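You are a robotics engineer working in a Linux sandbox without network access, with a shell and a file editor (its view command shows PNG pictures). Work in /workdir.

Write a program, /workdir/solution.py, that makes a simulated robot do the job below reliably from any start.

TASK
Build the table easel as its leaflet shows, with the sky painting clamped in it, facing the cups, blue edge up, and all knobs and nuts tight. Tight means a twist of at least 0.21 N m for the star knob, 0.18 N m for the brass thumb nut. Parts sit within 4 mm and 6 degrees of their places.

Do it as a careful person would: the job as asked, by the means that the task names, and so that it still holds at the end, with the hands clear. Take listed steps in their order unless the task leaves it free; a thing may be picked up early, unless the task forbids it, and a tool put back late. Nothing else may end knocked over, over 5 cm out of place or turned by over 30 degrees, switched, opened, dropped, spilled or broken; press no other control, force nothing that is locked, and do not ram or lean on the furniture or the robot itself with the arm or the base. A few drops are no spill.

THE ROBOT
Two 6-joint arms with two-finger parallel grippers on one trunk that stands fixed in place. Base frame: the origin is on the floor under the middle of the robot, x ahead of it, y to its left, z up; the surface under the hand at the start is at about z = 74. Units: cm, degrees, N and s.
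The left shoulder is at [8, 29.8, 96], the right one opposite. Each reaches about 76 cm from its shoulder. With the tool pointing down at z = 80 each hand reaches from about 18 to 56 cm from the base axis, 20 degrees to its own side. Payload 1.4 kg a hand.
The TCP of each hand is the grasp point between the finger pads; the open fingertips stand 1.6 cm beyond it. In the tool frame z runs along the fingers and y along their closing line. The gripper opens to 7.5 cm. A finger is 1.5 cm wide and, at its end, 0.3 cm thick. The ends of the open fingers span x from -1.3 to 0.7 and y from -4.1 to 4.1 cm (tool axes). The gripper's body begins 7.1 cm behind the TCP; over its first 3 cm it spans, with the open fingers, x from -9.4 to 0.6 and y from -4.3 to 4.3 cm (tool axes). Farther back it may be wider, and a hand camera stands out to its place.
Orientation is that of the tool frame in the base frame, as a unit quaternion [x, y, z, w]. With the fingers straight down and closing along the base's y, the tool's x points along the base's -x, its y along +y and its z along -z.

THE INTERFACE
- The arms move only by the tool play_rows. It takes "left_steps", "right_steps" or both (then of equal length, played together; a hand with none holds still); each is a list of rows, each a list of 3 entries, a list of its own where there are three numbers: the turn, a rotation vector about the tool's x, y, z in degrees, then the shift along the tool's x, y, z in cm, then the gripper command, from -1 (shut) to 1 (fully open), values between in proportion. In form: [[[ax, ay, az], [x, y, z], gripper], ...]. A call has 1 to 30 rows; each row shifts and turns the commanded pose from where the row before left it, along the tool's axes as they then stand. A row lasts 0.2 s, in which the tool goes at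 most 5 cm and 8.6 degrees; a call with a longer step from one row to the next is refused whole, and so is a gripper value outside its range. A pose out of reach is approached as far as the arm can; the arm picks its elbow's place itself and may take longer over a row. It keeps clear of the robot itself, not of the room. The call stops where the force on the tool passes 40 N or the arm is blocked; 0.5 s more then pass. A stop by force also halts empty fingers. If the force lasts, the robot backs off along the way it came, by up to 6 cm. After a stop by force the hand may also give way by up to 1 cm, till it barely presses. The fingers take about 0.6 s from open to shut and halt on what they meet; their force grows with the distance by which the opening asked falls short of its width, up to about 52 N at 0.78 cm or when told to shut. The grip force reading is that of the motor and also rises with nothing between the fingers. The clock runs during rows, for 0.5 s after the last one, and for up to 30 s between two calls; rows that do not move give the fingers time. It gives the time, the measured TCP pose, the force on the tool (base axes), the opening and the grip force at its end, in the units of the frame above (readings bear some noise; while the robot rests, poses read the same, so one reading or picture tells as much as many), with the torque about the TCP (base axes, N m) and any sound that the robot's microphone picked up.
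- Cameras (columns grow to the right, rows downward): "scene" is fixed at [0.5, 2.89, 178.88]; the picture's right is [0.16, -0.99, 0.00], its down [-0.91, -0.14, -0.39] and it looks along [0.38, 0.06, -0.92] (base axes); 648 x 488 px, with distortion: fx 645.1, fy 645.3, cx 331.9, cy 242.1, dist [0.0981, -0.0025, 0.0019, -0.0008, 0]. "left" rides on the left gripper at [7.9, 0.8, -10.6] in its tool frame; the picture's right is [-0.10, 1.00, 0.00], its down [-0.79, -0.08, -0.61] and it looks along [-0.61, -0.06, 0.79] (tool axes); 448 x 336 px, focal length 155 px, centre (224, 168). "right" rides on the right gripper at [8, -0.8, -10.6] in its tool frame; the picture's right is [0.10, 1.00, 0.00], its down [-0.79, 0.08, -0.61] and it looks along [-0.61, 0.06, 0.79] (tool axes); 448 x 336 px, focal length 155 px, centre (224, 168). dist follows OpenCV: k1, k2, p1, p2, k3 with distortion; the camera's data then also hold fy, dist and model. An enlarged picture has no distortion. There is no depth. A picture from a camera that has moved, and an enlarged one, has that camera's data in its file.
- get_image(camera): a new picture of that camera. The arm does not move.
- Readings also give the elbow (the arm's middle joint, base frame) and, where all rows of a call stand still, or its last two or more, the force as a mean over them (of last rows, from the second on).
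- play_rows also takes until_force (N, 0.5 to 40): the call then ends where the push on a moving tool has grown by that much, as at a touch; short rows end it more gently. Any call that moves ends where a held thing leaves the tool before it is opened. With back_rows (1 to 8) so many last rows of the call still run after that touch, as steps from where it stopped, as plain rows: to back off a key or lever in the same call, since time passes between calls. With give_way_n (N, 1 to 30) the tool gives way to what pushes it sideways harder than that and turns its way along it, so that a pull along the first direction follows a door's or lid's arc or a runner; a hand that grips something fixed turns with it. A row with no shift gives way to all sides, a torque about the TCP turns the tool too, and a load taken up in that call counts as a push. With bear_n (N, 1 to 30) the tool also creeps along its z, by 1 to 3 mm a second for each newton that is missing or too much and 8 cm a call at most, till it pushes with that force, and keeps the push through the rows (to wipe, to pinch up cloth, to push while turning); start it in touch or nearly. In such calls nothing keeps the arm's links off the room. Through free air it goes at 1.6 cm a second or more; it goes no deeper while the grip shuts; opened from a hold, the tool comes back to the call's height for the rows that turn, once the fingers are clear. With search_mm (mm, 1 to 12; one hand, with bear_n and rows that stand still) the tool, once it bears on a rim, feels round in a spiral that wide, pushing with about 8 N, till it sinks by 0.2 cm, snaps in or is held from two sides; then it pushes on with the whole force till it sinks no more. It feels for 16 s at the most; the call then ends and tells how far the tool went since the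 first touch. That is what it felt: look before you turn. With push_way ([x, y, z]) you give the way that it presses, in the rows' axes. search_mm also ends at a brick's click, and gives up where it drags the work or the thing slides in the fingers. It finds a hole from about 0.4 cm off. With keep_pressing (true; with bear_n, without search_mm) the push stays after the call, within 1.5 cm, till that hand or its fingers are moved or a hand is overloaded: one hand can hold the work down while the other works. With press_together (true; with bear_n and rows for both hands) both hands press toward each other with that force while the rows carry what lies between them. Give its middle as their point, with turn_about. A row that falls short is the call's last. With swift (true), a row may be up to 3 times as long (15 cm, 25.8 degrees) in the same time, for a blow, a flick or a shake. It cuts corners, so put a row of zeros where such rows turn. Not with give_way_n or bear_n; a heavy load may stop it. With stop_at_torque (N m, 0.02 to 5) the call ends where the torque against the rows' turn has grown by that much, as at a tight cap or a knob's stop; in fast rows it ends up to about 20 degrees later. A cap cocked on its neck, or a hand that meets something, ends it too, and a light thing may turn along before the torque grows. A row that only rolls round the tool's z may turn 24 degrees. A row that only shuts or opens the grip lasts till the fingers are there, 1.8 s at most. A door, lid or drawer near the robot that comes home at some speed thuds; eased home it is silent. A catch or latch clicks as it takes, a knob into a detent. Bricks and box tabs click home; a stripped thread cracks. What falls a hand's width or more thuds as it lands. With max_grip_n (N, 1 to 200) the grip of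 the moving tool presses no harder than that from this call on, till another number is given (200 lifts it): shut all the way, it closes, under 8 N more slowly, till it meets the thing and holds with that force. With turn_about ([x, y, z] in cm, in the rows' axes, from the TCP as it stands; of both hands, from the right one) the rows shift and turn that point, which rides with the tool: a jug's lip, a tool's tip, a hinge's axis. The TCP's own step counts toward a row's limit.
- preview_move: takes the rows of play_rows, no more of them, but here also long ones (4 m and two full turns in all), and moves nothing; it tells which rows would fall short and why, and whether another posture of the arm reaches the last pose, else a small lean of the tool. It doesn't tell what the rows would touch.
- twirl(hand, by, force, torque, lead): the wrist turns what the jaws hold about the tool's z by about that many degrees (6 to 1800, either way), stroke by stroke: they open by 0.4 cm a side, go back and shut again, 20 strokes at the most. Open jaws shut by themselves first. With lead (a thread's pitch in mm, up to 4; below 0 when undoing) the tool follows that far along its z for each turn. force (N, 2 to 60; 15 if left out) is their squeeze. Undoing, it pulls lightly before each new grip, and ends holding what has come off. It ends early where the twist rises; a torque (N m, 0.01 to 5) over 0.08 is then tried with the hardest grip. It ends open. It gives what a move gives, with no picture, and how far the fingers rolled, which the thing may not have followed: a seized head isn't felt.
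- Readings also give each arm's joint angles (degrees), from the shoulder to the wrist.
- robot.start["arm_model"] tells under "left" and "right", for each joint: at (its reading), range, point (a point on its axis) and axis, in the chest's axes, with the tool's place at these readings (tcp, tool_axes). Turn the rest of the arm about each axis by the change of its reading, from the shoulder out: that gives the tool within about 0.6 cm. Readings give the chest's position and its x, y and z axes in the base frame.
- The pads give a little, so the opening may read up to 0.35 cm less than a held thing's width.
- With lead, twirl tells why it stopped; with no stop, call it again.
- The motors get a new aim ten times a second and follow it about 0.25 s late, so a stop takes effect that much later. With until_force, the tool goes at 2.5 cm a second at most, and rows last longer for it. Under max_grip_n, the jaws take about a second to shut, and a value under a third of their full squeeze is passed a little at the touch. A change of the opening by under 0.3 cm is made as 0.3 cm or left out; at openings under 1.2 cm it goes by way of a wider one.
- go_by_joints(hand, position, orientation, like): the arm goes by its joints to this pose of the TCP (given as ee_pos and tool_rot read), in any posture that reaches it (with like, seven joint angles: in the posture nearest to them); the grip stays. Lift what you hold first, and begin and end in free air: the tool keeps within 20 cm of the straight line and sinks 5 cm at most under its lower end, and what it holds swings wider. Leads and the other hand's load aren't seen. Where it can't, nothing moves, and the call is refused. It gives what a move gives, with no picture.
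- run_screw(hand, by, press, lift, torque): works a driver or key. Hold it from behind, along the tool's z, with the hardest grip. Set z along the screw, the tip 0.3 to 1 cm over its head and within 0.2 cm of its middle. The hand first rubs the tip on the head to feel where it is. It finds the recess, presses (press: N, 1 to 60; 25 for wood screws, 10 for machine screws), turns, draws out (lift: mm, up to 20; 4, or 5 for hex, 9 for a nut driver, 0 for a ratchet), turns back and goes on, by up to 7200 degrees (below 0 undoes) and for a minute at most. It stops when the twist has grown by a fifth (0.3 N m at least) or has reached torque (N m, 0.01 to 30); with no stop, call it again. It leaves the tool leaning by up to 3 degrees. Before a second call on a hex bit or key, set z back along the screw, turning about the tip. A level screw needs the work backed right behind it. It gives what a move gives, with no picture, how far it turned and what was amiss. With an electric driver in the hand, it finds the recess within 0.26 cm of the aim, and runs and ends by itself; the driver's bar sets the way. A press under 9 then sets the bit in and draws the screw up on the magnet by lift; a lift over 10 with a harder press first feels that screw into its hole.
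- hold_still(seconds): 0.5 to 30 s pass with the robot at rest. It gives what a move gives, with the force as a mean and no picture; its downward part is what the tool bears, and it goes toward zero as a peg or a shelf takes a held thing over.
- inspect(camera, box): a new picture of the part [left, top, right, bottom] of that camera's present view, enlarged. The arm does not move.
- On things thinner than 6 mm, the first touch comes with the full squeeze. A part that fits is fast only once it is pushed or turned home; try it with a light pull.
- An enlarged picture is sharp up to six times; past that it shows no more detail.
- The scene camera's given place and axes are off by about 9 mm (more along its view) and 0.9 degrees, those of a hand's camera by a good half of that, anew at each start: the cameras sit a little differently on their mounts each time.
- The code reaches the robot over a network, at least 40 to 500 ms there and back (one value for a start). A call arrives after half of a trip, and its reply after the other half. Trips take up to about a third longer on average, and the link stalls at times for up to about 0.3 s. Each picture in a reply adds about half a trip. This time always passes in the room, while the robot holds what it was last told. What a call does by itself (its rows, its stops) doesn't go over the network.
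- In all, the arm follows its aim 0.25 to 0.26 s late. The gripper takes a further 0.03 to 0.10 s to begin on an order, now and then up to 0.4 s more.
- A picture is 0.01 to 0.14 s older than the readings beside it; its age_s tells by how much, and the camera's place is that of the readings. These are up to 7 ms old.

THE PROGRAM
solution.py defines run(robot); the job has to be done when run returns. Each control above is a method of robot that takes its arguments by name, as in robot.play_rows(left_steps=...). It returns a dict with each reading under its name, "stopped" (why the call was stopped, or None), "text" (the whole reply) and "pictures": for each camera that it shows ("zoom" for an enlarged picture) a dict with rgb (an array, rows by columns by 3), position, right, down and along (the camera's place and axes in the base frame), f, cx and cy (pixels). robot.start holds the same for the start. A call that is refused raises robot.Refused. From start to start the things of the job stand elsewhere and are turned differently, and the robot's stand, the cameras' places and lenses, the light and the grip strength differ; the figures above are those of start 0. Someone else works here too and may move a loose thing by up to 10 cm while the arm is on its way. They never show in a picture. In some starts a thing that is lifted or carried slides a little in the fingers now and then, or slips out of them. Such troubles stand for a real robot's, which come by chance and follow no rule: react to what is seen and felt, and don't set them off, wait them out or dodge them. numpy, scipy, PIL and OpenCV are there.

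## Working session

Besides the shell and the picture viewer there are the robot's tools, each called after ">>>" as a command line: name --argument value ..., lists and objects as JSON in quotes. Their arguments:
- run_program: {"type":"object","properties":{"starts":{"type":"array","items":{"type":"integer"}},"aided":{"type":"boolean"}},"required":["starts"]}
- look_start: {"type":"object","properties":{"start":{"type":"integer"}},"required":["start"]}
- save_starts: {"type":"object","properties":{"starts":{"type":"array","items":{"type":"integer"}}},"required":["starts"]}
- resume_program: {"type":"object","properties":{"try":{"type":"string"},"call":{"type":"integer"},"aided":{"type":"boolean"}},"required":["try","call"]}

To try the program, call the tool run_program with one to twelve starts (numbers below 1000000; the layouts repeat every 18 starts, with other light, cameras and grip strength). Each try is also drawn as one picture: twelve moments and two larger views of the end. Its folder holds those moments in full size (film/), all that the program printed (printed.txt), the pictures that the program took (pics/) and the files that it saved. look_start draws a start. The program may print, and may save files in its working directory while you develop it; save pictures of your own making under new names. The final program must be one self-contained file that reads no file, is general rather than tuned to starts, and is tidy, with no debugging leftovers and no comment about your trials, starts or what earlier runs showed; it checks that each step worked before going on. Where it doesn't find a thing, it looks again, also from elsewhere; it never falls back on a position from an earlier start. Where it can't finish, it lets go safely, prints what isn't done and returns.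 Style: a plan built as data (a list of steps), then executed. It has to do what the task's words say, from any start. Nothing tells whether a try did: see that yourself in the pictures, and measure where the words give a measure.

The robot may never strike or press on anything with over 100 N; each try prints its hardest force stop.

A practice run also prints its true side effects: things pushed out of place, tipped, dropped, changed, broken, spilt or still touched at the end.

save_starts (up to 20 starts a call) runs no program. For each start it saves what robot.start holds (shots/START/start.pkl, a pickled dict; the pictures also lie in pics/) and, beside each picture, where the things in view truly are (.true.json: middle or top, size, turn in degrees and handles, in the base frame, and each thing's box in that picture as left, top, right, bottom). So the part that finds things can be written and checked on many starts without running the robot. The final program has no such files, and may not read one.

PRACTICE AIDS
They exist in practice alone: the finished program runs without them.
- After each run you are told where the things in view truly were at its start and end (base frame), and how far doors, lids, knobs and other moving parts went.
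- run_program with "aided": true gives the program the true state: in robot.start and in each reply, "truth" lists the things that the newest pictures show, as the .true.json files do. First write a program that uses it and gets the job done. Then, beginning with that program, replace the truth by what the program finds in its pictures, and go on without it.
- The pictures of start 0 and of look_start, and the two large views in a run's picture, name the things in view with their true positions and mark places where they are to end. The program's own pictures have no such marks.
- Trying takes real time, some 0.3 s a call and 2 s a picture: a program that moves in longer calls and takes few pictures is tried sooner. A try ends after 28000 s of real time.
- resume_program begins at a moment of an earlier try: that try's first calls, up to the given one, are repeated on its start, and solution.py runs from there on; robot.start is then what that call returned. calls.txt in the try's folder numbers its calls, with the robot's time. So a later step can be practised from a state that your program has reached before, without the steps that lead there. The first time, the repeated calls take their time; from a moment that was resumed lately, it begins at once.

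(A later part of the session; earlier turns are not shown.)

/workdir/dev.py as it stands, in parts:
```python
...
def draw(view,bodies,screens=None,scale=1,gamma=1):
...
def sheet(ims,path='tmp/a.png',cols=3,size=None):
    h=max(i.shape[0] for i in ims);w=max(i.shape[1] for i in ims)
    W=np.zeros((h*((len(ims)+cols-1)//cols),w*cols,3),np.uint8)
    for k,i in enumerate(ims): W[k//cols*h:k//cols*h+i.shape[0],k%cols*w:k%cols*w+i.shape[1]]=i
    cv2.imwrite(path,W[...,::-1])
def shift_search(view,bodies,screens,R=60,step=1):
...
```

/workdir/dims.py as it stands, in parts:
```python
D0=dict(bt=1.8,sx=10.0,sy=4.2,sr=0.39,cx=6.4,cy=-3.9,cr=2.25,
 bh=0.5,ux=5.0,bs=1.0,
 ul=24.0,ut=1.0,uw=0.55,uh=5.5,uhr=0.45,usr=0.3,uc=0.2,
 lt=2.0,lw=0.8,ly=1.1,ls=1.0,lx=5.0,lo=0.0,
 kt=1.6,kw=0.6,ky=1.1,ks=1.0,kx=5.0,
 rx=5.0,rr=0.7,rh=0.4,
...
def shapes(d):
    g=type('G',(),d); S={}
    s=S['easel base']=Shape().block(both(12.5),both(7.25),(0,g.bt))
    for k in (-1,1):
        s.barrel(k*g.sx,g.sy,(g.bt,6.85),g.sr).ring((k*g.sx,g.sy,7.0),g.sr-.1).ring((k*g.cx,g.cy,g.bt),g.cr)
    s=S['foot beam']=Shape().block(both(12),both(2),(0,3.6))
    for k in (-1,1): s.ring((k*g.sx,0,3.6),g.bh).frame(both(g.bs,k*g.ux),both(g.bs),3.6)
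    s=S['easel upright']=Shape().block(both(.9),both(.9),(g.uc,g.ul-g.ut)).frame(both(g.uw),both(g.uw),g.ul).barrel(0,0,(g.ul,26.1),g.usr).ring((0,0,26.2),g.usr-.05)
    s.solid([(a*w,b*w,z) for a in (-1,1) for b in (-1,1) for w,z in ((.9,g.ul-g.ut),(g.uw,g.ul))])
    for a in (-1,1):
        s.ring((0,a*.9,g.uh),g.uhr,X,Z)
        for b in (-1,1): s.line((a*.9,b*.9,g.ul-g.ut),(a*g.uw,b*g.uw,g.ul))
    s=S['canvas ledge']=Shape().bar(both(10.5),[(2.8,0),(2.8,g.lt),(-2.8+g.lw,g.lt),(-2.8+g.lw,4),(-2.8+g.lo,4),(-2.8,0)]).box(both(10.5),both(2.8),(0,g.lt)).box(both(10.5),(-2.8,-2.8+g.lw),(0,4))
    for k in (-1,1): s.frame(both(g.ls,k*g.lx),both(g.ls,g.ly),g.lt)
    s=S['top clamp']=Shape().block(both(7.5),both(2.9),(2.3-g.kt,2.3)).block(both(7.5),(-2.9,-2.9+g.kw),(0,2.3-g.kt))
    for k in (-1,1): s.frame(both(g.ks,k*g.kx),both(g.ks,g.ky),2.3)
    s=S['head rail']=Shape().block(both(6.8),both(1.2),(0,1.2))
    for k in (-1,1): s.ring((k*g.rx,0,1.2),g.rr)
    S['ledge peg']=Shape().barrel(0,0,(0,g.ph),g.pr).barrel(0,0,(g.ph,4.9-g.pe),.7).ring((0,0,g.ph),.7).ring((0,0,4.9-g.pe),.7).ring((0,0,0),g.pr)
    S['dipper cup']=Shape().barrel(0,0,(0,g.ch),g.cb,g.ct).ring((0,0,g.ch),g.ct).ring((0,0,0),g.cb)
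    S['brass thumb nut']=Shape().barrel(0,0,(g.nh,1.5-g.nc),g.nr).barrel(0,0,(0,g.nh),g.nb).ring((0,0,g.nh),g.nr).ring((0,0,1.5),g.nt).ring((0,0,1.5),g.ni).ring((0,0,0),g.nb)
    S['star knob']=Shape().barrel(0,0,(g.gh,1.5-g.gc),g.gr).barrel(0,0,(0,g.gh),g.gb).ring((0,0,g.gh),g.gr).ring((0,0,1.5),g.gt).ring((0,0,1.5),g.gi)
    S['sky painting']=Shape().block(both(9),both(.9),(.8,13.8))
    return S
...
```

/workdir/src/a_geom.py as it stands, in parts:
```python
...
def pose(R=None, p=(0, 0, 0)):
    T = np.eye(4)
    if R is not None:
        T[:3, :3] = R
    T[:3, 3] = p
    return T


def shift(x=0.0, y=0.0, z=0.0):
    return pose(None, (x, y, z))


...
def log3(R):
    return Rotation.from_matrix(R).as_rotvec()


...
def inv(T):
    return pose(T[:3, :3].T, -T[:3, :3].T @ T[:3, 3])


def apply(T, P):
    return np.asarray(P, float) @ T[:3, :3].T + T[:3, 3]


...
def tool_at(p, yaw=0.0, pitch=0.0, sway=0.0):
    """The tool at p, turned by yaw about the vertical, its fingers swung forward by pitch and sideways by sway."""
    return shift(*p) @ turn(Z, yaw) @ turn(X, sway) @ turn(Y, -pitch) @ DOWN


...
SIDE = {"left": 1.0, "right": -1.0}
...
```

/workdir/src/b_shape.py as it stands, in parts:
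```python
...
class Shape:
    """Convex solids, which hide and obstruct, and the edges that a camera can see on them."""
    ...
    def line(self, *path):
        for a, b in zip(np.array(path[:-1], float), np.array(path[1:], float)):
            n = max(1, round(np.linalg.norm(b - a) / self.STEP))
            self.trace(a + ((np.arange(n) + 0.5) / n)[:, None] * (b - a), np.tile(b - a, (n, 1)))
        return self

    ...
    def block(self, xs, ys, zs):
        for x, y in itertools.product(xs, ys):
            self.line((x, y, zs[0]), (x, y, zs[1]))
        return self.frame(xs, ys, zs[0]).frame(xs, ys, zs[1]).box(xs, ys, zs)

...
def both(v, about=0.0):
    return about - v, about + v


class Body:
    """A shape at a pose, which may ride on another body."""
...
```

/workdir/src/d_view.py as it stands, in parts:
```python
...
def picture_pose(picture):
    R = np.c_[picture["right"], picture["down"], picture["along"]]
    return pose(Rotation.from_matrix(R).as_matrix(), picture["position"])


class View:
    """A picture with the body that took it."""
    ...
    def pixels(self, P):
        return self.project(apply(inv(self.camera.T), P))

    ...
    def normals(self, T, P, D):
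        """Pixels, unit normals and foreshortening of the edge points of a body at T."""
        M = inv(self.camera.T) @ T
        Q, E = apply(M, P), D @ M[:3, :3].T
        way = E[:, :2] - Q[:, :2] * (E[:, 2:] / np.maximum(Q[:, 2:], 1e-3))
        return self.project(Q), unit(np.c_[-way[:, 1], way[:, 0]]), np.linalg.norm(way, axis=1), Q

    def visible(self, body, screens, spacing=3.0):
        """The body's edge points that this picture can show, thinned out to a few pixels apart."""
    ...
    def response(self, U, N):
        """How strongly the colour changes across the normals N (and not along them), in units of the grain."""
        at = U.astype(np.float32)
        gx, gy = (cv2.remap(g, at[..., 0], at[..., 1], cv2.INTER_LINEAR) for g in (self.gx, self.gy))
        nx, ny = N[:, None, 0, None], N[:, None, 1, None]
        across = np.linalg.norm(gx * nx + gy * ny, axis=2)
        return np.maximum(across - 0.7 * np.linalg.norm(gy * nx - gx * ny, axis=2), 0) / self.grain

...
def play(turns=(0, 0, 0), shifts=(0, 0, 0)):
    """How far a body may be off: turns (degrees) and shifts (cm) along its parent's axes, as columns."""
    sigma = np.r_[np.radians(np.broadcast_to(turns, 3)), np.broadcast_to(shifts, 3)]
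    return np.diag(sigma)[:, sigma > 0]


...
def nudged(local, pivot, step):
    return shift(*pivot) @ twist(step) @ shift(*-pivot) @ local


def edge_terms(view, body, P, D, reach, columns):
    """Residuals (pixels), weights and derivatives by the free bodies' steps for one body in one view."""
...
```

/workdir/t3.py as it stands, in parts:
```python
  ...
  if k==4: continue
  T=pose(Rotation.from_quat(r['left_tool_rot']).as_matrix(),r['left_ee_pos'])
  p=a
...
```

View /workdir/tmp/a.png

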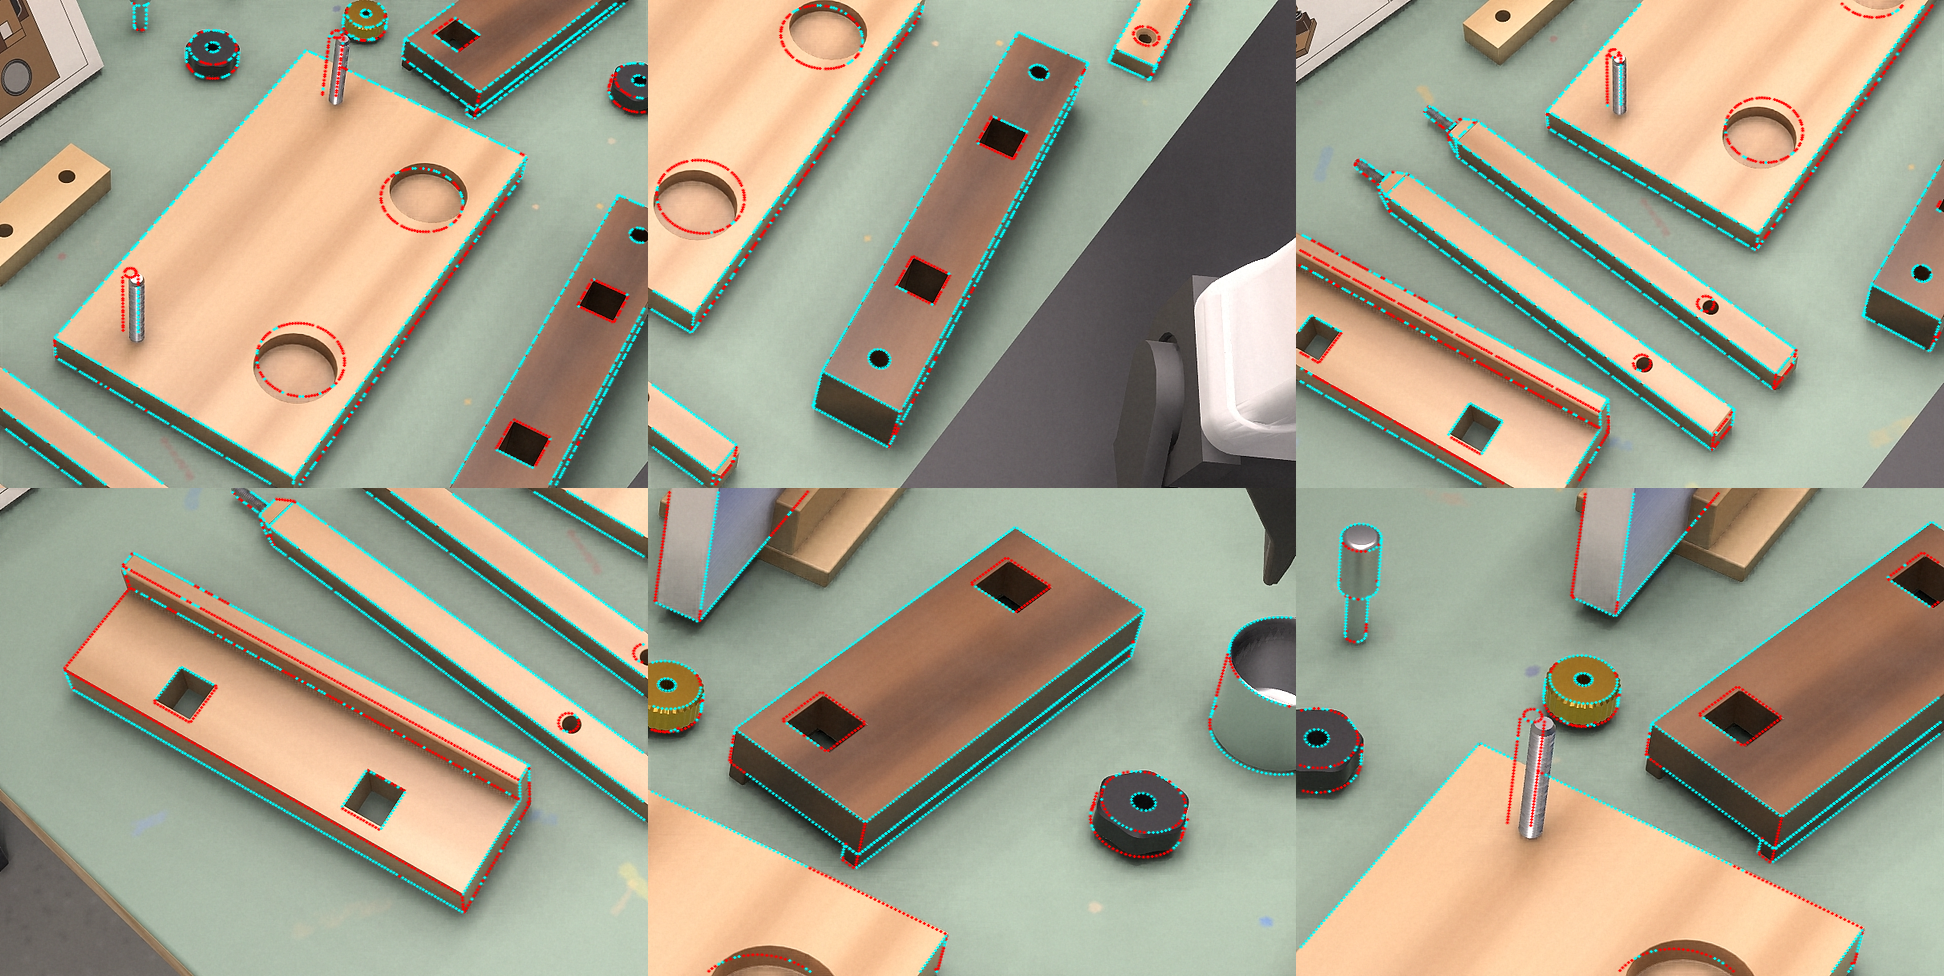

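```bash
cd /workdir; python3 - <<'EOF'
s=open('dims.py').read()
s=s.replace("sy=4.2","sy=3.75").replace("cx=6.4,cy=-3.9","cx=6.5,cy=-4.25").replace("uh=5.5","uh=5.2").replace("lt=2.0","lt=1.8,lb=2.8,lh=4.0,pt=0.9").replace("kt=1.6,kw=0.6","kt=1.6,kw=0.5,kb=0.5")
s=s.replace(".block(both(7.5),(-2.9,-2.9+g.kw),(0,2.3-g.kt))",".block(both(7.5),(-2.9,-2.9+g.kw),(0,2.3-g.kt)).block(both(7.5),(2.9-g.kb,2.9),(0,2.3-g.kt))")
s=s.replace("(-2.8+g.lw,4),(-2.8+g.lo,4)","(-2.8+g.lw,g.lh),(-2.8+g.lo,g.lh)").replace("both(9),both(.9)","both(9),both(g.pt)")
open('dims.py','w').write(s)
EOF
cat > t6.py <<'EOF'
exec(open('dev.py').read()); exec(open('dims.py').read())
D=dict(D0); S=shapes(D)
data=[]
for s,(bs,c) in zip((7,13,16),pickle.load(open('tmp/fit0.pkl','rb'))):
    tr,log=pickle.load(open(f'runs/008_start{s}/log.pkl','rb'))
    B=[Body(k,S[k],T) for k,T in bs]; cam=Body('camera',None,c)
    data.append((B,[(t['name'],View(p,cam)) for t,p in log],cam))
own={'easel base':'bt sx sy sr cx cy cr','foot beam':'bh ux bs','easel upright':'ul ut uw uh uhr usr uc','canvas ledge':'lt lh lw ly ls lx lo','top clamp':'kt kw kb ky ks kx','head rail':'rx rr','ledge peg':'ph pr pe','dipper cup':'cb ct ch','brass thumb nut':'nh nr nb nc nt ni','star knob':'gh gr gb gt gi gc','sky painting':'pt'}
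def score(kind,sh):
    tot=0
    for B,V,cam in data:
        for b in B:
            if b.kind!=kind: continue
            b.shape=sh
            for n,v in V:
                if n!=kind: continue
                P,Dd=v.visible(b,[b],spacing=2)
                if len(P)<4: continue
                U,N,_,_=v.normals(b.T,P,Dd); r=v.response(U[:,None],N); tot+=(r/(r+12)).mean()
    return tot
for it,steps in enumerate([np.arange(-.3,.31,.05),np.arange(-.1,.11,.025),np.arange(-.04,.041,.02)]):
    for kind,ks in own.items():
        for k in ks.split():
            sc=[]
            for d in steps:
                try: sc.append(score(kind,shapes({**D,k:D[k]+d})[kind]) if D[k]+d>0.02 or k in('cy','lo') else 0)
                except Exception: sc.append(0)
            D[k]=round(D[k]+steps[int(np.argmax(sc))],3)
    S=shapes(D)
    for B,V,cam in data:
        for b in B: b.shape=S[b.kind]
        free={b:play((0,0,1),(.1,.1,0)) for b in B}; free[cam]=play(.5,.5)
        fit([v for n,v in V],B,free,B,reaches=(4,3,2,2))
    print({k:float(v) for k,v in D.items()},flush=True)
pickle.dump(D,open('tmp/D.pkl','wb'))
B,V,cam=data[0]
sheet([draw(V[i][1],B) for i in (2,3,8,10,12,13)])
EOF
time python3 t6.py
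```

```text
{'bt': 1.8, 'sx': 10.05, 'sy': 3.8, 'sr': 0.39, 'cx': 6.8, 'cy': -4.0, 'cr': 2.0, 'bh': 0.5, 'ux': 5.0, 'bs': 0.95, 'ul': 24.0, 'ut': 1.0, 'uw': 0.6, 'uh': 5.35, 'uhr': 0.4, 'usr': 0.3, 'uc': 0.2, 'lt': 2.1, 'lb': 2.8, 'lh': 3.8, 'pt': 0.85, 'lw': 0.95, 'ly': 1.05, 'ls': 0.95, 'lx': 5.0, 'lo': 0.05, 'kt': 1.6, 'kw': 0.6, 'kb': 0.3, 'ky': 0.95, 'ks': 0.95, 'kx': 5.0, 'rx': 5.2, 'rr': 0.4, 'rh': 0.4, 'ph': 2.4, 'pr': 0.37, 'pe': 0.25, 'cb': 2.05, 'ct': 2.2, 'ch': 3.4, 'nh': 0.6, 'nr': 1.3, 'nb': 0.75, 'nc': 0.05, 'nt': 1.17, 'ni': 0.3, 'gh': 0.15, 'gr': 1.55, 'gb': 0.6, 'gt': 1.45, 'gi': 0.4, 'gc': 0.17}
{'bt': 1.8, 'sx': 10.025, 'sy': 3.775, 'sr': 0.39, 'cx': 6.85, 'cy': -4.025, 'cr': 2.05, 'bh': 0.5, 'ux': 5.0, 'bs': 0.95, 'ul': 24.0, 'ut': 1.0, 'uw': 0.575, 'uh': 5.35, 'uhr': 0.425, 'usr': 0.3, 'uc': 0.175, 'lt': 2.1, 'lb': 2.8, 'lh': 3.8, 'pt': 0.85, 'lw': 0.95, 'ly': 1.075, 'ls': 0.95, 'lx': 5.025, 'lo': 0.05, 'kt': 1.6, 'kw': 0.6, 'kb': 0.325, 'ky': 0.975, 'ks': 0.95, 'kx': 5.0, 'rx': 5.15, 'rr': 0.4, 'rh': 0.4, 'ph': 2.425, 'pr': 0.395, 'pe': 0.25, 'cb': 2.05, 'ct': 2.175, 'ch': 3.4, 'nh': 0.6, 'nr': 1.3, 'nb': 0.725, 'nc': 0.075, 'nt': 1.17, 'ni': 0.325, 'gh': 0.075, 'gr': 1.525, 'gb': 0.5, 'gt': 1.45, 'gi': 0.4, 'gc': 0.07}
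{'bt': 1.8, 'sx': 10.025, 'sy': 3.775, 'sr': 0.39, 'cx': 6.89, 'cy': -4.045, 'cr': 2.05, 'bh': 0.5, 'ux': 5.0, 'bs': 0.95, 'ul': 24.0, 'ut': 1.0, 'uw': 0.595, 'uh': 5.35, 'uhr': 0.445, 'usr': 0.32, 'uc': 0.155, 'lt': 2.1, 'lb': 2.8, 'lh': 3.8, 'pt': 0.85, 'lw': 0.97, 'ly': 1.075, 'ls': 0.95, 'lx': 5.005, 'lo': 0.05, 'kt': 1.6, 'kw': 0.62, 'kb': 0.325, 'ky': 0.975, 'ks': 0.95, 'kx': 5.0, 'rx': 5.17, 'rr': 0.4, 'rh': 0.4, 'ph': 2.425, 'pr': 0.395, 'pe': 0.25, 'cb': 2.05, 'ct': 2.175, 'ch': 3.4, 'nh': 0.6, 'nr': 1.3, 'nb': 0.725, 'nc': 0.075, 'nt': 1.17, 'ni': 0.325, 'gh': 0.055, 'gr': 1.505, 'gb': 0.46, 'gt': 1.45, 'gi': 0.42, 'gc': 0.03}
real	0m27.164s
user	0m30.664s
sys	0m0.468s
```

View /workdir/tmp/a.png

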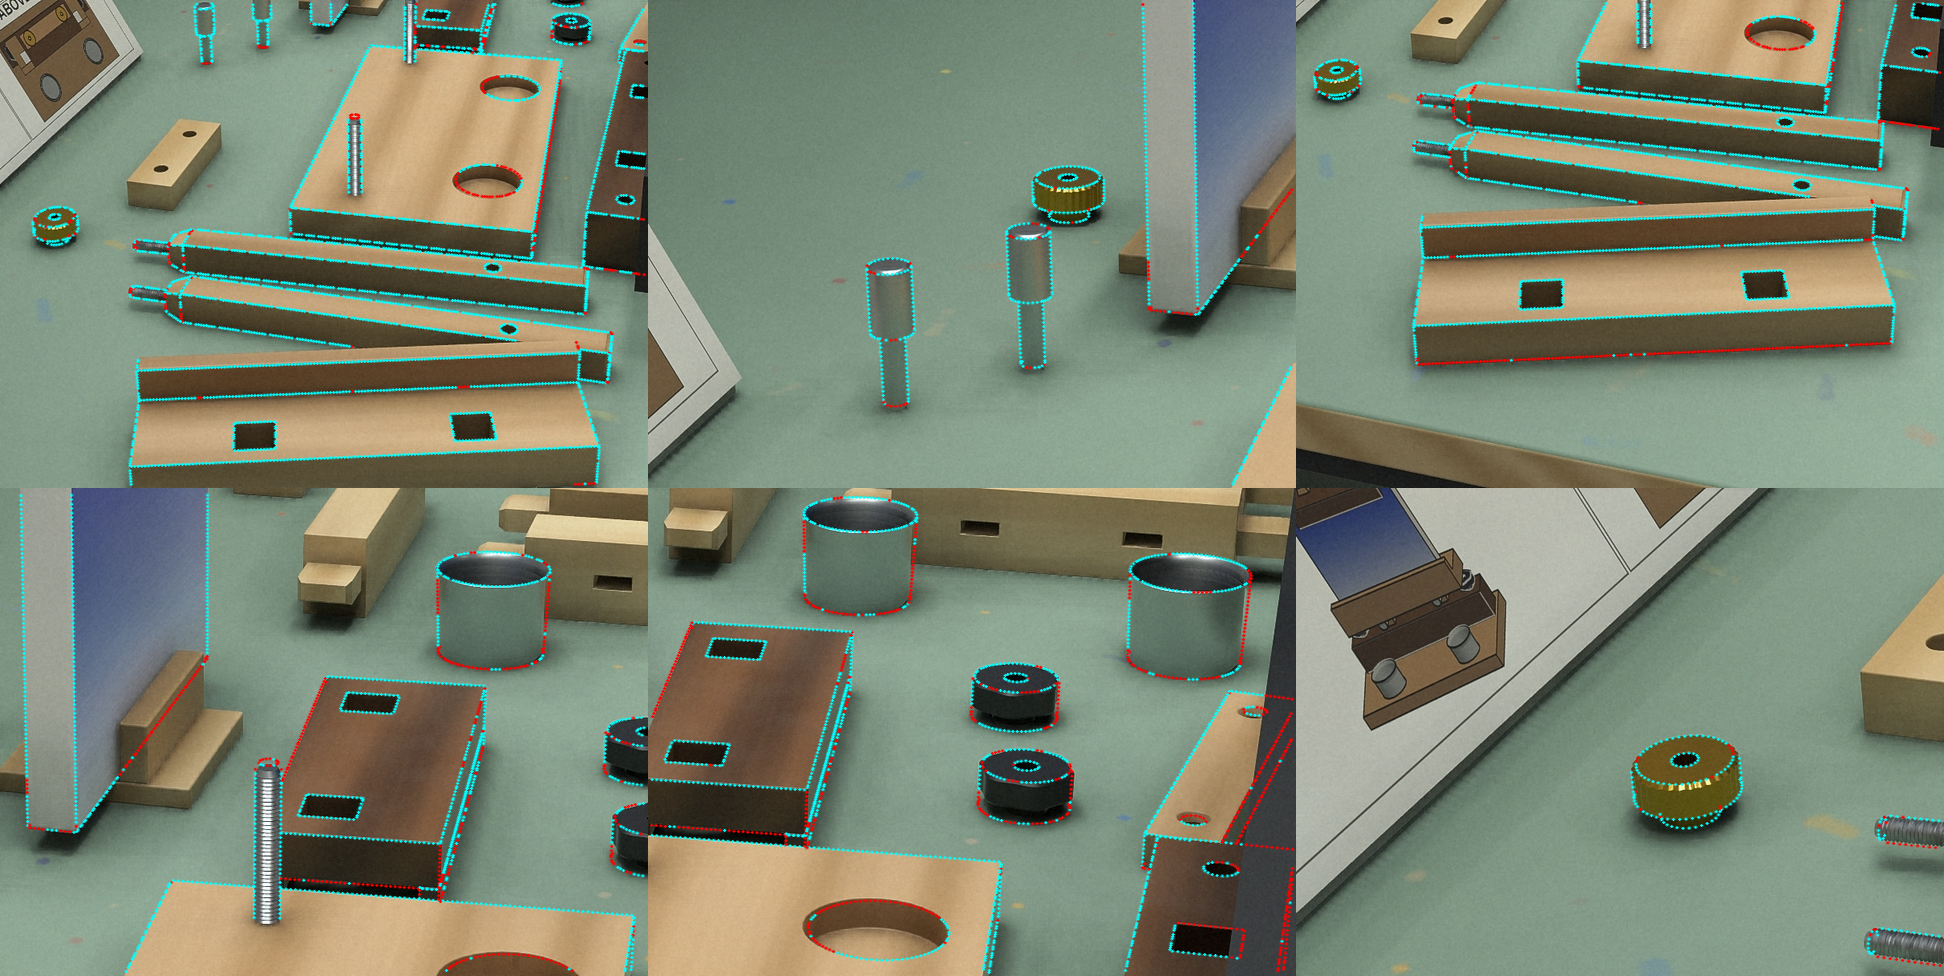

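```bash
cd /workdir; cat > t7.py <<'EOF'
exec(open('dev.py').read())
def load(f):
    p=json.load(open(f+'.json')); p['rgb']=cv2.imread(f+'.png')[...,::-1]; return p
# average start pictures: where do tips fall?
out=[]
for h in SIDE:
  for s in range(18):
    st=pickle.load(open(f'shots/{s}/start.pkl','rb')); out.append(st['pictures'][h]['rgb'])
Tt=pose(Rotation.from_quat([0.004,1,0.003,-0.003]).as_matrix(),[44.46,27.44,86.51])
p=load('runs/005_start0/pics/082_zoom'); cam=Body('camera',None,inv(Tt)@picture_pose(p)); v=View(p,cam)
print(v.pixels(np.array([[0,-3.75,1.6],[0,3.75,1.6]])))
ims=[]
s=50
for y in (-3.75,3.75):
    u,w=np.meshgrid(np.arange(-11,3,1/s),np.arange(-8,3,1/s))
    m=v.pixels(np.stack([u,0*u+y,w],-1)).astype(np.float32)
    im=cv2.remap((255*(v.rgb/255)**.5).astype(np.uint8),m[...,0],m[...,1],cv2.INTER_CUBIC)
    for i in range(-10,3):
        for j in range(-7,3): cv2.circle(im,((i+11)*s,(j+8)*s),2,(255,255,0) if i and j else (255,0,0),-1)
    ims.append(im)
sheet(ims,cols=2)
EOF
python3 t7.py
```

```text
[[136.93  85.17]
 [314.26  71.06]]
```

View /workdir/tmp/a.png

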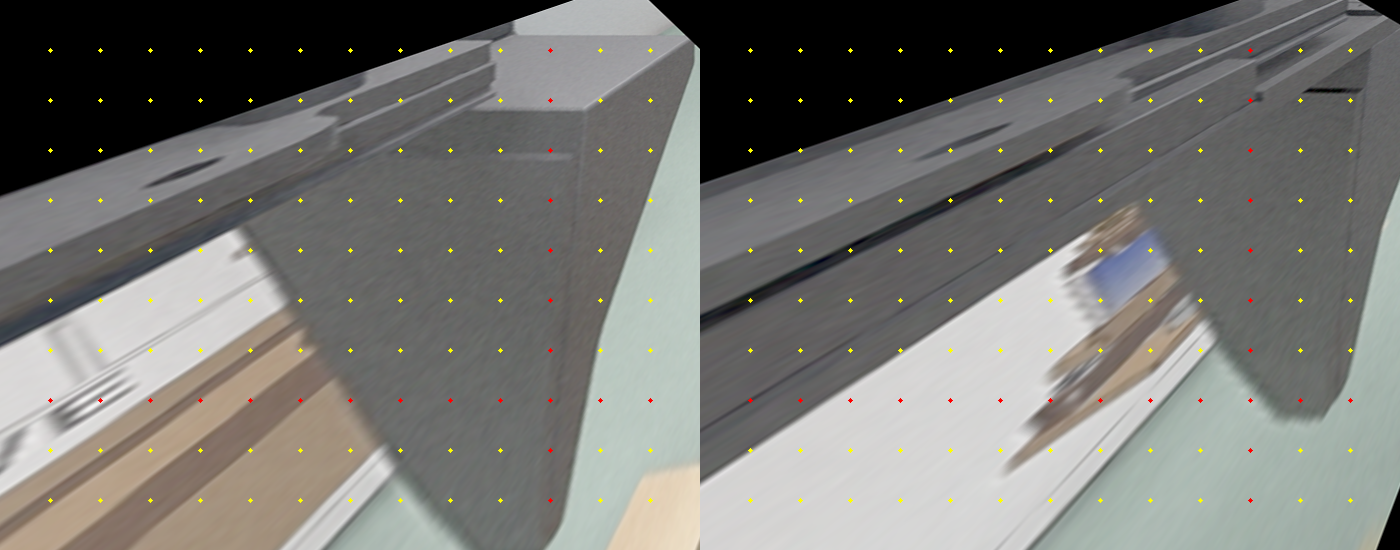

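```bash
cd /workdir; cat > exp_fing.py <<'EOF'
import pickle
def quat(T): return Rotation.from_matrix(T[:3,:3]).as_quat().tolist()
def run(robot):
    log=[]
    for h in SIDE:
        T=tool_at((26,22*SIDE[h],92),pitch=-8)
        robot.go_by_joints(hand=h,position=T[:3,3].tolist(),orientation=quat(T))
    for g in (1,0,-0.8):
        r=robot.play_rows(left_steps=[[[0,0,0],[0,0,0],g]],right_steps=[[[0,0,0],[0,0,0],g]])
        r=robot.hold_still(seconds=0.5)
        for h in SIDE:
            log.append((h,{k:v for k,v in r.items() if k!='pictures'},robot.inspect(camera=h,box=[104,125,344,305])['pictures']['zoom']))
    pickle.dump(log,open('log.pkl','wb'))
EOF
cat src/a_geom.py exp_fing.py > solution.py
```

```text
(no output)
```

>>> run_program --starts '[2,4,5,6,8,13]'

```text
start 2: the program ran to its end; ended at 11 s after 14 calls; force stops 0; side effects: none; picture: runs/009_start2/film.png
truly, at the start (base frame, cm): easel base middle [44.5, 22.2, 77.5], turned -91.0 degrees; foot beam middle [26.3, 21.4, 75.8], turned -94.0 degrees; easel upright middle [40.3, 38.5, 74.9], turned -94.0 degrees; ledge peg middle [57.5, 7.2, 76.4], turned 39.0 degrees; dipper cup middle [25.8, -13.2, 75.7], turned 82.0 degrees; easel upright middle [41.9, 44.4, 74.9], turned -89.0 degrees; ledge peg middle [51.3, 2.8, 76.4], turned -161.0 degrees; dipper cup middle [35.4, -10.2, 75.7], turned -131.0 degrees; canvas ledge middle [37.2, 52.0, 76.0], turned -9.0 degrees; sky painting middle [53.1, -9.8, 81.3], turned -89.0 degrees; top clamp middle [43.2, -2.8, 75.1], turned -89.0 degrees; head rail middle [27.4, 0.1, 74.6], turned -103.0 degrees; star knob middle [33.9, -0.5, 74.7], turned -124.0 degrees; brass thumb nut middle [33.7, 9.3, 74.7], turned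 99.0 degrees; star knob middle [64.1, 9.0, 74.7], turned -125.0 degrees; brass thumb nut middle [55.6, 17.4, 74.7], turned -173.0 degrees
truly, at the end (base frame, cm): easel base middle [44.5, 22.2, 77.5], turned -91.0 degrees; foot beam middle [26.3, 21.4, 75.8], turned -94.0 degrees; easel upright middle [40.3, 38.5, 74.9], turned -94.0 degrees; ledge peg middle [57.5, 7.2, 76.4], turned 39.0 degrees; dipper cup middle [25.8, -13.2, 75.7], turned 82.0 degrees; easel upright middle [41.9, 44.4, 74.9], turned -89.0 degrees; ledge peg middle [51.3, 2.8, 76.4], turned -161.0 degrees; dipper cup middle [35.4, -10.2, 75.7], turned -131.0 degrees; canvas ledge middle [37.2, 52.0, 76.0], turned -9.0 degrees; sky painting middle [53.1, -9.8, 81.3], turned -89.0 degrees; top clamp middle [43.2, -2.8, 75.1], turned -89.0 degrees; head rail middle [27.4, 0.1, 74.6], turned -103.0 degrees; star knob middle [33.9, -0.5, 74.7], turned -124.0 degrees; brass thumb nut middle [33.7, 9.3, 74.7], turned 99.0 degrees; star knob middle [64.1, 9.0, 74.7], turned -125.0 degrees; brass thumb nut middle [55.6, 17.4, 74.7], turned -173.0 degrees

start 4: the program ran to its end; ended at 11 s after 14 calls; force stops 0; side effects: none; picture: runs/009_start4/film.png
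truly, at the start (base frame, cm): easel base middle [39.1, 7.6, 77.5], turned -91.0 degrees; foot beam middle [21.8, 4.6, 75.8], turned -89.0 degrees; easel upright middle [34.6, 23.4, 74.9], turned -90.0 degrees; ledge peg middle [58.9, 28.8, 76.4], turned 20.0 degrees; dipper cup middle [24.5, -35.3, 75.7], turned 3.0 degrees; easel upright middle [38.5, 29.0, 74.9], turned -98.0 degrees; ledge peg middle [27.3, 15.0, 76.4], turned -2.0 degrees; dipper cup middle [44.5, -25.1, 75.7], turned -1.0 degrees; canvas ledge middle [36.7, 38.2, 76.0], turned 11.0 degrees; sky painting middle [54.4, -23.8, 81.3], turned -59.0 degrees; top clamp middle [37.9, -12.8, 75.1], turned -1.0 degrees; head rail middle [28.8, 2.9, 74.6], turned 88.0 degrees; star knob middle [36.2, -35.1, 74.7], turned 32.0 degrees; brass thumb nut middle [49.0, -8.9, 74.7], turned -91.0 degrees; star knob middle [55.4, -0.8, 74.7], turned 16.0 degrees; brass thumb nut middle [55.8, 21.9, 74.7], turned 21.0 degrees
truly, at the end (base frame, cm): easel base middle [39.1, 7.6, 77.5], turned -91.0 degrees; foot beam middle [21.8, 4.6, 75.8], turned -89.0 degrees; easel upright middle [34.6, 23.4, 74.9], turned -90.0 degrees; ledge peg middle [58.9, 28.8, 76.4], turned 20.0 degrees; dipper cup middle [24.5, -35.3, 75.7], turned 3.0 degrees; easel upright middle [38.5, 29.0, 74.9], turned -98.0 degrees; ledge peg middle [27.3, 15.0, 76.4], turned -2.0 degrees; dipper cup middle [44.5, -25.1, 75.7], turned -1.0 degrees; canvas ledge middle [36.7, 38.2, 76.0], turned 11.0 degrees; sky painting middle [54.4, -23.8, 81.3], turned -59.0 degrees; top clamp middle [37.9, -12.8, 75.1], turned -1.0 degrees; head rail middle [28.8, 2.9, 74.6], turned 88.0 degrees; star knob middle [36.2, -35.1, 74.7], turned 32.0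 degrees; brass thumb nut middle [49.0, -8.9, 74.7], turned -91.0 degrees; star knob middle [55.4, -0.8, 74.7], turned 16.0 degrees; brass thumb nut middle [55.8, 21.9, 74.7], turned 21.0 degrees

start 5: the program ran to its end; ended at 13 s after 14 calls; force stops 0; side effects: none; picture: runs/009_start5/film.png
truly, at the start (base frame, cm): easel base middle [44.0, 7.3, 77.5], turned -89.0 degrees; foot beam middle [27.0, 7.3, 75.8], turned -86.0 degrees; easel upright middle [40.5, 23.1, 74.9], turned -93.0 degrees; ledge peg middle [32.8, -5.8, 76.4], turned 152.0 degrees; dipper cup middle [35.6, -23.8, 75.7], turned 94.0 degrees; easel upright middle [44.5, 29.5, 74.9], turned -87.0 degrees; ledge peg middle [46.3, -8.8, 76.4], turned -103.0 degrees; dipper cup middle [34.3, -31.2, 75.7], turned 142.0 degrees; canvas ledge middle [37.3, 38.4, 76.0], turned 0.0 degrees; sky painting middle [54.8, -19.5, 81.3], turned -85.0 degrees; top clamp middle [45.2, -20.3, 75.1], turned -84.0 degrees; head rail middle [27.4, -18.7, 74.6], turned -111.0 degrees; star knob middle [36.7, -13.1, 74.7], turned 113.0 degrees; brass thumb nut middle [62.3, 27.6, 74.7], turned -163.0 degrees; star knob middle [62.6, -28.9, 74.7], turned -21.0 degrees; brass thumb nut middle [60.4, -10.5, 74.7], turned 147.0 degrees
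truly, at the end (base frame, cm): easel base middle [44.0, 7.3, 77.5], turned -89.0 degrees; foot beam middle [27.0, 7.3, 75.8], turned -86.0 degrees; easel upright middle [40.5, 23.1, 74.9], turned -93.0 degrees; ledge peg middle [32.8, -5.8, 76.4], turned 152.0 degrees; dipper cup middle [35.6, -23.8, 75.7], turned 94.0 degrees; easel upright middle [44.5, 29.5, 74.9], turned -87.0 degrees; ledge peg middle [46.3, -8.8, 76.4], turned -103.0 degrees; dipper cup middle [34.3, -31.2, 75.7], turned 142.0 degrees; canvas ledge middle [37.3, 38.4, 76.0], turned 0.0 degrees; sky painting middle [54.8, -19.5, 81.3], turned -85.0 degrees; top clamp middle [45.2, -20.3, 75.1], turned -84.0 degrees; head rail middle [27.4, -18.7, 74.6], turned -111.0 degrees; star knob middle [36.7, -13.1, 74.7], turned 113.0 degrees; brass thumb nut middle [62.3, 27.6, 74.7], turned -163.0 degrees; star knob middle [62.6, -28.9, 74.7], turned -21.0 degrees; brass thumb nut middle [60.4, -10.5, 74.7], turned 147.0 degrees

start 6: the program ran to its end; ended at 9 s after 14 calls; force stops 0; side effects: none; picture: runs/009_start6/film.png
truly, at the start (base frame, cm): easel base middle [39.9, 11.4, 77.5], turned -89.0 degrees; foot beam middle [22.5, 9.7, 75.8], turned -88.0 degrees; easel upright middle [37.3, 28.6, 74.9], turned -91.0 degrees; ledge peg middle [25.4, 24.9, 76.4], turned -160.0 degrees; dipper cup middle [29.7, -8.5, 75.7], turned 128.0 degrees; easel upright middle [36.6, 34.1, 74.9], turned -90.0 degrees; ledge peg middle [62.0, 13.6, 76.4], turned -77.0 degrees; dipper cup middle [39.2, -26.2, 75.7], turned 37.0 degrees; canvas ledge middle [42.9, 40.8, 76.0], turned -175.0 degrees; sky painting middle [46.4, -17.2, 81.3], turned -87.0 degrees; top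 clamp middle [59.1, -4.1, 75.1], turned -88.0 degrees; head rail middle [23.2, -12.5, 74.6], turned -95.0 degrees; star knob middle [51.5, 3.2, 74.7], turned 88.0 degrees; brass thumb nut middle [57.4, 14.2, 74.7], turned -124.0 degrees; star knob middle [28.6, 1.7, 74.7], turned -105.0 degrees; brass thumb nut middle [36.6, -16.6, 74.7], turned 77.0 degrees
truly, at the end (base frame, cm): easel base middle [39.9, 11.4, 77.5], turned -89.0 degrees; foot beam middle [22.5, 9.7, 75.8], turned -88.0 degrees; easel upright middle [37.3, 28.6, 74.9], turned -91.0 degrees; ledge peg middle [25.4, 24.9, 76.4], turned -160.0 degrees; dipper cup middle [29.7, -8.5, 75.7], turned 128.0 degrees; easel upright middle [36.6, 34.1, 74.9], turned -90.0 degrees; ledge peg middle [62.0, 13.6, 76.4], turned -77.0 degrees; dipper cup middle [39.2, -26.2, 75.7], turned 37.0 degrees; canvas ledge middle [42.9, 40.8, 76.0], turned -175.0 degrees; sky painting middle [46.4, -17.2, 81.3], turned -87.0 degrees; top clamp middle [59.1, -4.1, 75.1], turned -88.0 degrees; head rail middle [23.2, -12.5, 74.6], turned -95.0 degrees; star knob middle [51.5, 3.2, 74.7], turned 88.0 degrees; brass thumb nut middle [57.4, 14.2, 74.7], turned -124.0 degrees; star knob middle [28.6, 1.7, 74.7], turned -105.0 degrees; brass thumb nut middle [36.6, -16.6, 74.7], turned 77.0 degrees

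start 8: the program ran to its end; ended at 12 s after 14 calls; force stops 0; side effects: none; picture: runs/009_start8/film.png
truly, at the start (base frame, cm): easel base middle [42.3, 16.6, 77.5], turned -85.0 degrees; foot beam middle [27.9, 18.0, 75.8], turned -96.0 degrees; easel upright middle [46.7, 32.9, 74.9], turned -92.0 degrees; ledge peg middle [61.1, 26.7, 76.4], turned 99.0 degrees; dipper cup middle [31.9, -22.8, 75.7], turned -101.0 degrees; easel upright middle [40.6, 38.2, 74.9], turned -90.0 degrees; ledge peg middle [51.7, 49.9, 76.4], turned -171.0 degrees; dipper cup middle [35.7, -14.7, 75.7], turned -110.0 degrees; canvas ledge middle [36.8, 44.9, 76.0], turned -6.0 degrees; sky painting middle [54.8, -14.8, 81.3], turned -70.0 degrees; top clamp middle [44.5, -10.5, 75.1], turned -90.0 degrees; head rail middle [27.3, -7.9, 74.6], turned -100.0 degrees; star knob middle [35.2, -2.0, 74.7], turned 19.0 degrees; brass thumb nut middle [59.9, 13.8, 74.7], turned -42.0 degrees; star knob middle [65.2, 1.6, 74.7], turned 113.0 degrees; brass thumb nut middle [56.4, 1.9, 74.7], turned 8.0 degrees
truly, at the end (base frame, cm): easel base middle [42.3, 16.6, 77.5], turned -85.0 degrees; foot beam middle [27.9, 18.0, 75.8], turned -96.0 degrees; easel upright middle [46.7, 32.9, 74.9], turned -92.0 degrees; ledge peg middle [61.1, 26.7, 76.4], turned 99.0 degrees; dipper cup middle [31.9, -22.8, 75.7], turned -101.0 degrees; easel upright middle [40.6, 38.2, 74.9], turned -90.0 degrees; ledge peg middle [51.7, 49.9, 76.4], turned -171.0 degrees; dipper cup middle [35.7, -14.7, 75.7], turned -110.0 degrees; canvas ledge middle [36.8, 44.9, 76.0], turned -6.0 degrees; sky painting middle [54.8, -14.8, 81.3], turned -70.0 degrees; top clamp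 middle [44.5, -10.5, 75.1], turned -90.0 degrees; head rail middle [27.3, -7.9, 74.6], turned -100.0 degrees; star knob middle [35.2, -2.0, 74.7], turned 19.0 degrees; brass thumb nut middle [59.9, 13.8, 74.7], turned -42.0 degrees; star knob middle [65.2, 1.6, 74.7], turned 113.0 degrees; brass thumb nut middle [56.4, 1.9, 74.7], turned 8.0 degrees

start 13: the program ran to its end; ended at 9 s after 14 calls; force stops 0; side effects: none; picture: runs/009_start13/film.png
truly, at the start (base frame, cm): easel base middle [40.5, 3.1, 77.5], turned -96.0 degrees; foot beam middle [25.8, 5.8, 75.8], turned -88.0 degrees; easel upright middle [42.6, 22.2, 74.9], turned -93.0 degrees; ledge peg middle [63.2, -3.1, 76.4], turned 52.0 degrees; dipper cup middle [27.7, -27.8, 75.7], turned 9.0 degrees; easel upright middle [39.0, 27.7, 74.9], turned -88.0 degrees; ledge peg middle [60.7, 30.0, 76.4], turned 107.0 degrees; dipper cup middle [39.1, -22.4, 75.7], turned 67.0 degrees; canvas ledge middle [35.5, 38.0, 76.0], turned 9.0 degrees; sky painting middle [56.0, -22.5, 81.3], turned -86.0 degrees; top clamp middle [46.7, -23.8, 75.1], turned -88.0 degrees; head rail middle [27.0, -14.9, 74.6], turned -96.0 degrees; star knob middle [34.5, -30.2, 74.7], turned -179.0 degrees; brass thumb nut middle [58.0, -3.1, 74.7], turned 117.0 degrees; star knob middle [52.7, -4.0, 74.7], turned 20.0 degrees; brass thumb nut middle [68.4, -13.5, 74.7], turned -25.0 degrees
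truly, at the end (base frame, cm): easel base middle [40.5, 3.1, 77.5], turned -96.0 degrees; foot beam middle [25.8, 5.8, 75.8], turned -88.0 degrees; easel upright middle [42.6, 22.2, 74.9], turned -93.0 degrees; ledge peg middle [63.2, -3.1, 76.4], turned 52.0 degrees; dipper cup middle [27.7, -27.8, 75.7], turned 9.0 degrees; easel upright middle [39.0, 27.7, 74.9], turned -88.0 degrees; ledge peg middle [60.7, 30.0, 76.4], turned 107.0 degrees; dipper cup middle [39.1, -22.4, 75.7], turned 67.0 degrees; canvas ledge middle [35.5, 38.0, 76.0], turned 9.0 degrees; sky painting middle [56.0, -22.5, 81.3], turned -86.0 degrees; top clamp middle [46.7, -23.8, 75.1], turned -88.0 degrees; head rail middle [27.0, -14.9, 74.6], turned -96.0 degrees; star knob middle [34.5, -30.2, 74.7], turned -179.0 degrees; brass thumb nut middle [58.0, -3.1, 74.7], turned 117.0 degrees; star knob middle [52.7, -4.0, 74.7], turned 20.0 degrees; brass thumb nut middle [68.4, -13.5, 74.7], turned -25.0 degrees
```

```bash
cd /workdir
cat > t8.py <<'EOF'
exec(open('dev.py').read())
from scipy.optimize import least_squares
def reading(r,h): return pose(Rotation.from_quat(r[h+'_tool_rot']).as_matrix(),r[h+'_ee_pos'])
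# outer front ridge: (x,thick,z); inner back edge (x,z)
F=dict(x0=.45,t0=.25,x1=.75,t1=.7,z1=-1.2,x2=1.0,t2=2.4,z2=-5.0,b0=-.6,b1=-1.3,bz1=.9,b2=-4.3,bz2=-3.3,tz=1.6,i0=0.0)
def finger(d,s):
    g=type('G',(),d); S=Shape()
    S.line((g.x0,s*g.t0,g.tz),(g.x1,s*g.t1,g.z1),(g.x2,s*g.t2,g.z2))
    S.line((g.x0,s*g.t0,g.tz),(g.x0,0,g.tz),(g.b0,0,g.tz),(g.b1,0,g.bz1),(g.b2,0,g.bz2))
    return S
data=[]
for f in sorted(glob.glob('runs/009_start*/log.pkl')):
    log=pickle.load(open(f,'rb'))
    for h in SIDE:
        L=[(r,p) for hh,r,p in log if hh==h]
        M=inv(reading(L[0][0],h))@picture_pose(L[0][1])
        cam=Body('camera',None,M.copy()); data.append((h,M,cam,[(r[h+'_finger_gap'],View(p,cam)) for r,p in L]))
def bodies(d,gap): return [Body('f',finger(d,s),shift(y=s*gap/2)) for s in (-1,1)]
def mountfit(d,cam,M,V,reaches):
    for reach in reaches:
        JJ=[];rr=[];ww=[]
        cols={cam:(slice(0,6),np.eye(6))}
        for gap,v in V[:2]:
            for b in bodies(d,gap):
                r,w,J=edge_terms(v,b,b.shape.points,b.shape.tangents,reach,cols); JJ.append(J);rr.append(r);ww.append(w)
        J,r,w=np.vstack(JJ),np.concatenate(rr),np.concatenate(ww)
        w=w/(1+(r/(.5*reach))**2)**2
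        cur=np.r_[log3(cam.local[:3,:3]@M[:3,:3].T),cam.local[:3,3]-M[:3,3]]; Pn=np.diag(1/np.r_[[np.radians(.4)]*3,[.35]*3]**2)
        st=np.linalg.solve(J.T@(J*w[:,None])+Pn,J.T@(w*r)-Pn@cur); cam.local=nudged(cam.local,cam.local[:3,3].copy(),st)
def score(d):
    t=0
    for h,M,cam,V in data:
        for gap,v in V:
            for b in bodies(d,gap):
                U,N,_,_=v.normals(b.T,b.shape.points,b.shape.tangents); r=v.response(U[:,None],N); t+=(r/(r+12)).mean()
    return t
for h,M,cam,V in data:
    shift_search(V[0][1],bodies(F,V[0][0]),[],R=20) if 0 else None
    mountfit(F,cam,M,V,(16,14,12,10,8,8,6,6))
for it,steps in enumerate([np.arange(-.4,.41,.1)]*2+[np.arange(-.15,.16,.05)]*4+[np.arange(-.06,.061,.02)]*3):
    for k in F:
        if k in('i0','z2','bz2','tz'): continue
        F[k]=round(float(F[k]+steps[int(np.argmax([score({**F,k:F[k]+d}) for d in steps]))]),3)
    for h,M,cam,V in data: mountfit(F,cam,M,V,(6,5,4,3) if it<4 else (3,2,2))
    E=np.array([np.r_[np.degrees(log3(cam.local[:3,:3]@M[:3,:3].T)),cam.local[:3,3]-M[:3,3]] for h,M,cam,V in data])
    print(round(score(F),2),E.mean(0),E.std(0))
print(F)
pickle.dump((F,[(h,M,cam.local) for h,M,cam,V in data]),open('tmp/F.pkl','wb'))
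ims=[]
for k,j in ((0,0),(3,1),(4,2),(7,0)):
    gap,v=data[k][3][j]; im=cv2.resize((255*(v.rgb/255)**.6).astype(np.uint8),None,fx=2,fy=2)
    for b in bodies(F,gap):
        for u in v.pixels(apply(b.T,b.shape.points)): cv2.circle(im,tuple(((u*2+.5)*16).astype(int)),14,(255,0,0),-1,16,4)
    ims.append(im)
sheet(ims,cols=2)
EOF
time python3 t8.py
```

```text
49.43 [-0.1  -2.36  0.02  0.33 -0.18  0.64] [0.85 0.84 0.4  0.32 0.32 0.56]
50.93 [-0.17 -2.6   0.02  0.39 -0.2   0.63] [0.64 0.7  0.31 0.31 0.31 0.52]
52.1 [-0.26 -2.39  0.01  0.36 -0.22  0.58] [0.74 0.41 0.24 0.31 0.32 0.5 ]
54.04 [-0.13 -2.1   0.08  0.28 -0.19  0.59] [0.57 0.26 0.24 0.31 0.29 0.45]
54.13 [-0.1  -1.75  0.08  0.22 -0.19  0.55] [0.54 0.28 0.24 0.31 0.3  0.45]
54.19 [-0.09 -1.74  0.08  0.22 -0.19  0.55] [0.52 0.28 0.24 0.31 0.29 0.46]
54.32 [-0.08 -1.51  0.09  0.19 -0.19  0.52] [0.48 0.24 0.24 0.31 0.29 0.46]
54.54 [-0.06 -1.3   0.09  0.15 -0.19  0.49] [0.44 0.22 0.25 0.31 0.29 0.47]
54.86 [-0.04 -1.05  0.11  0.11 -0.18  0.46] [0.37 0.22 0.26 0.3  0.28 0.49]
{'x0': 0.59, 't0': 0.3, 'x1': 0.75, 't1': 0.72, 'z1': -1.19, 'x2': 0.74, 't2': 2.4, 'z2': -5.0, 'b0': -0.26, 'b1': -1.28, 'bz1': 0.7, 'b2': -3.5, 'bz2': -3.3, 'tz': 1.6, 'i0': 0.0}
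real	0m16.221s
user	0m16.014s
sys	0m0.186s
```

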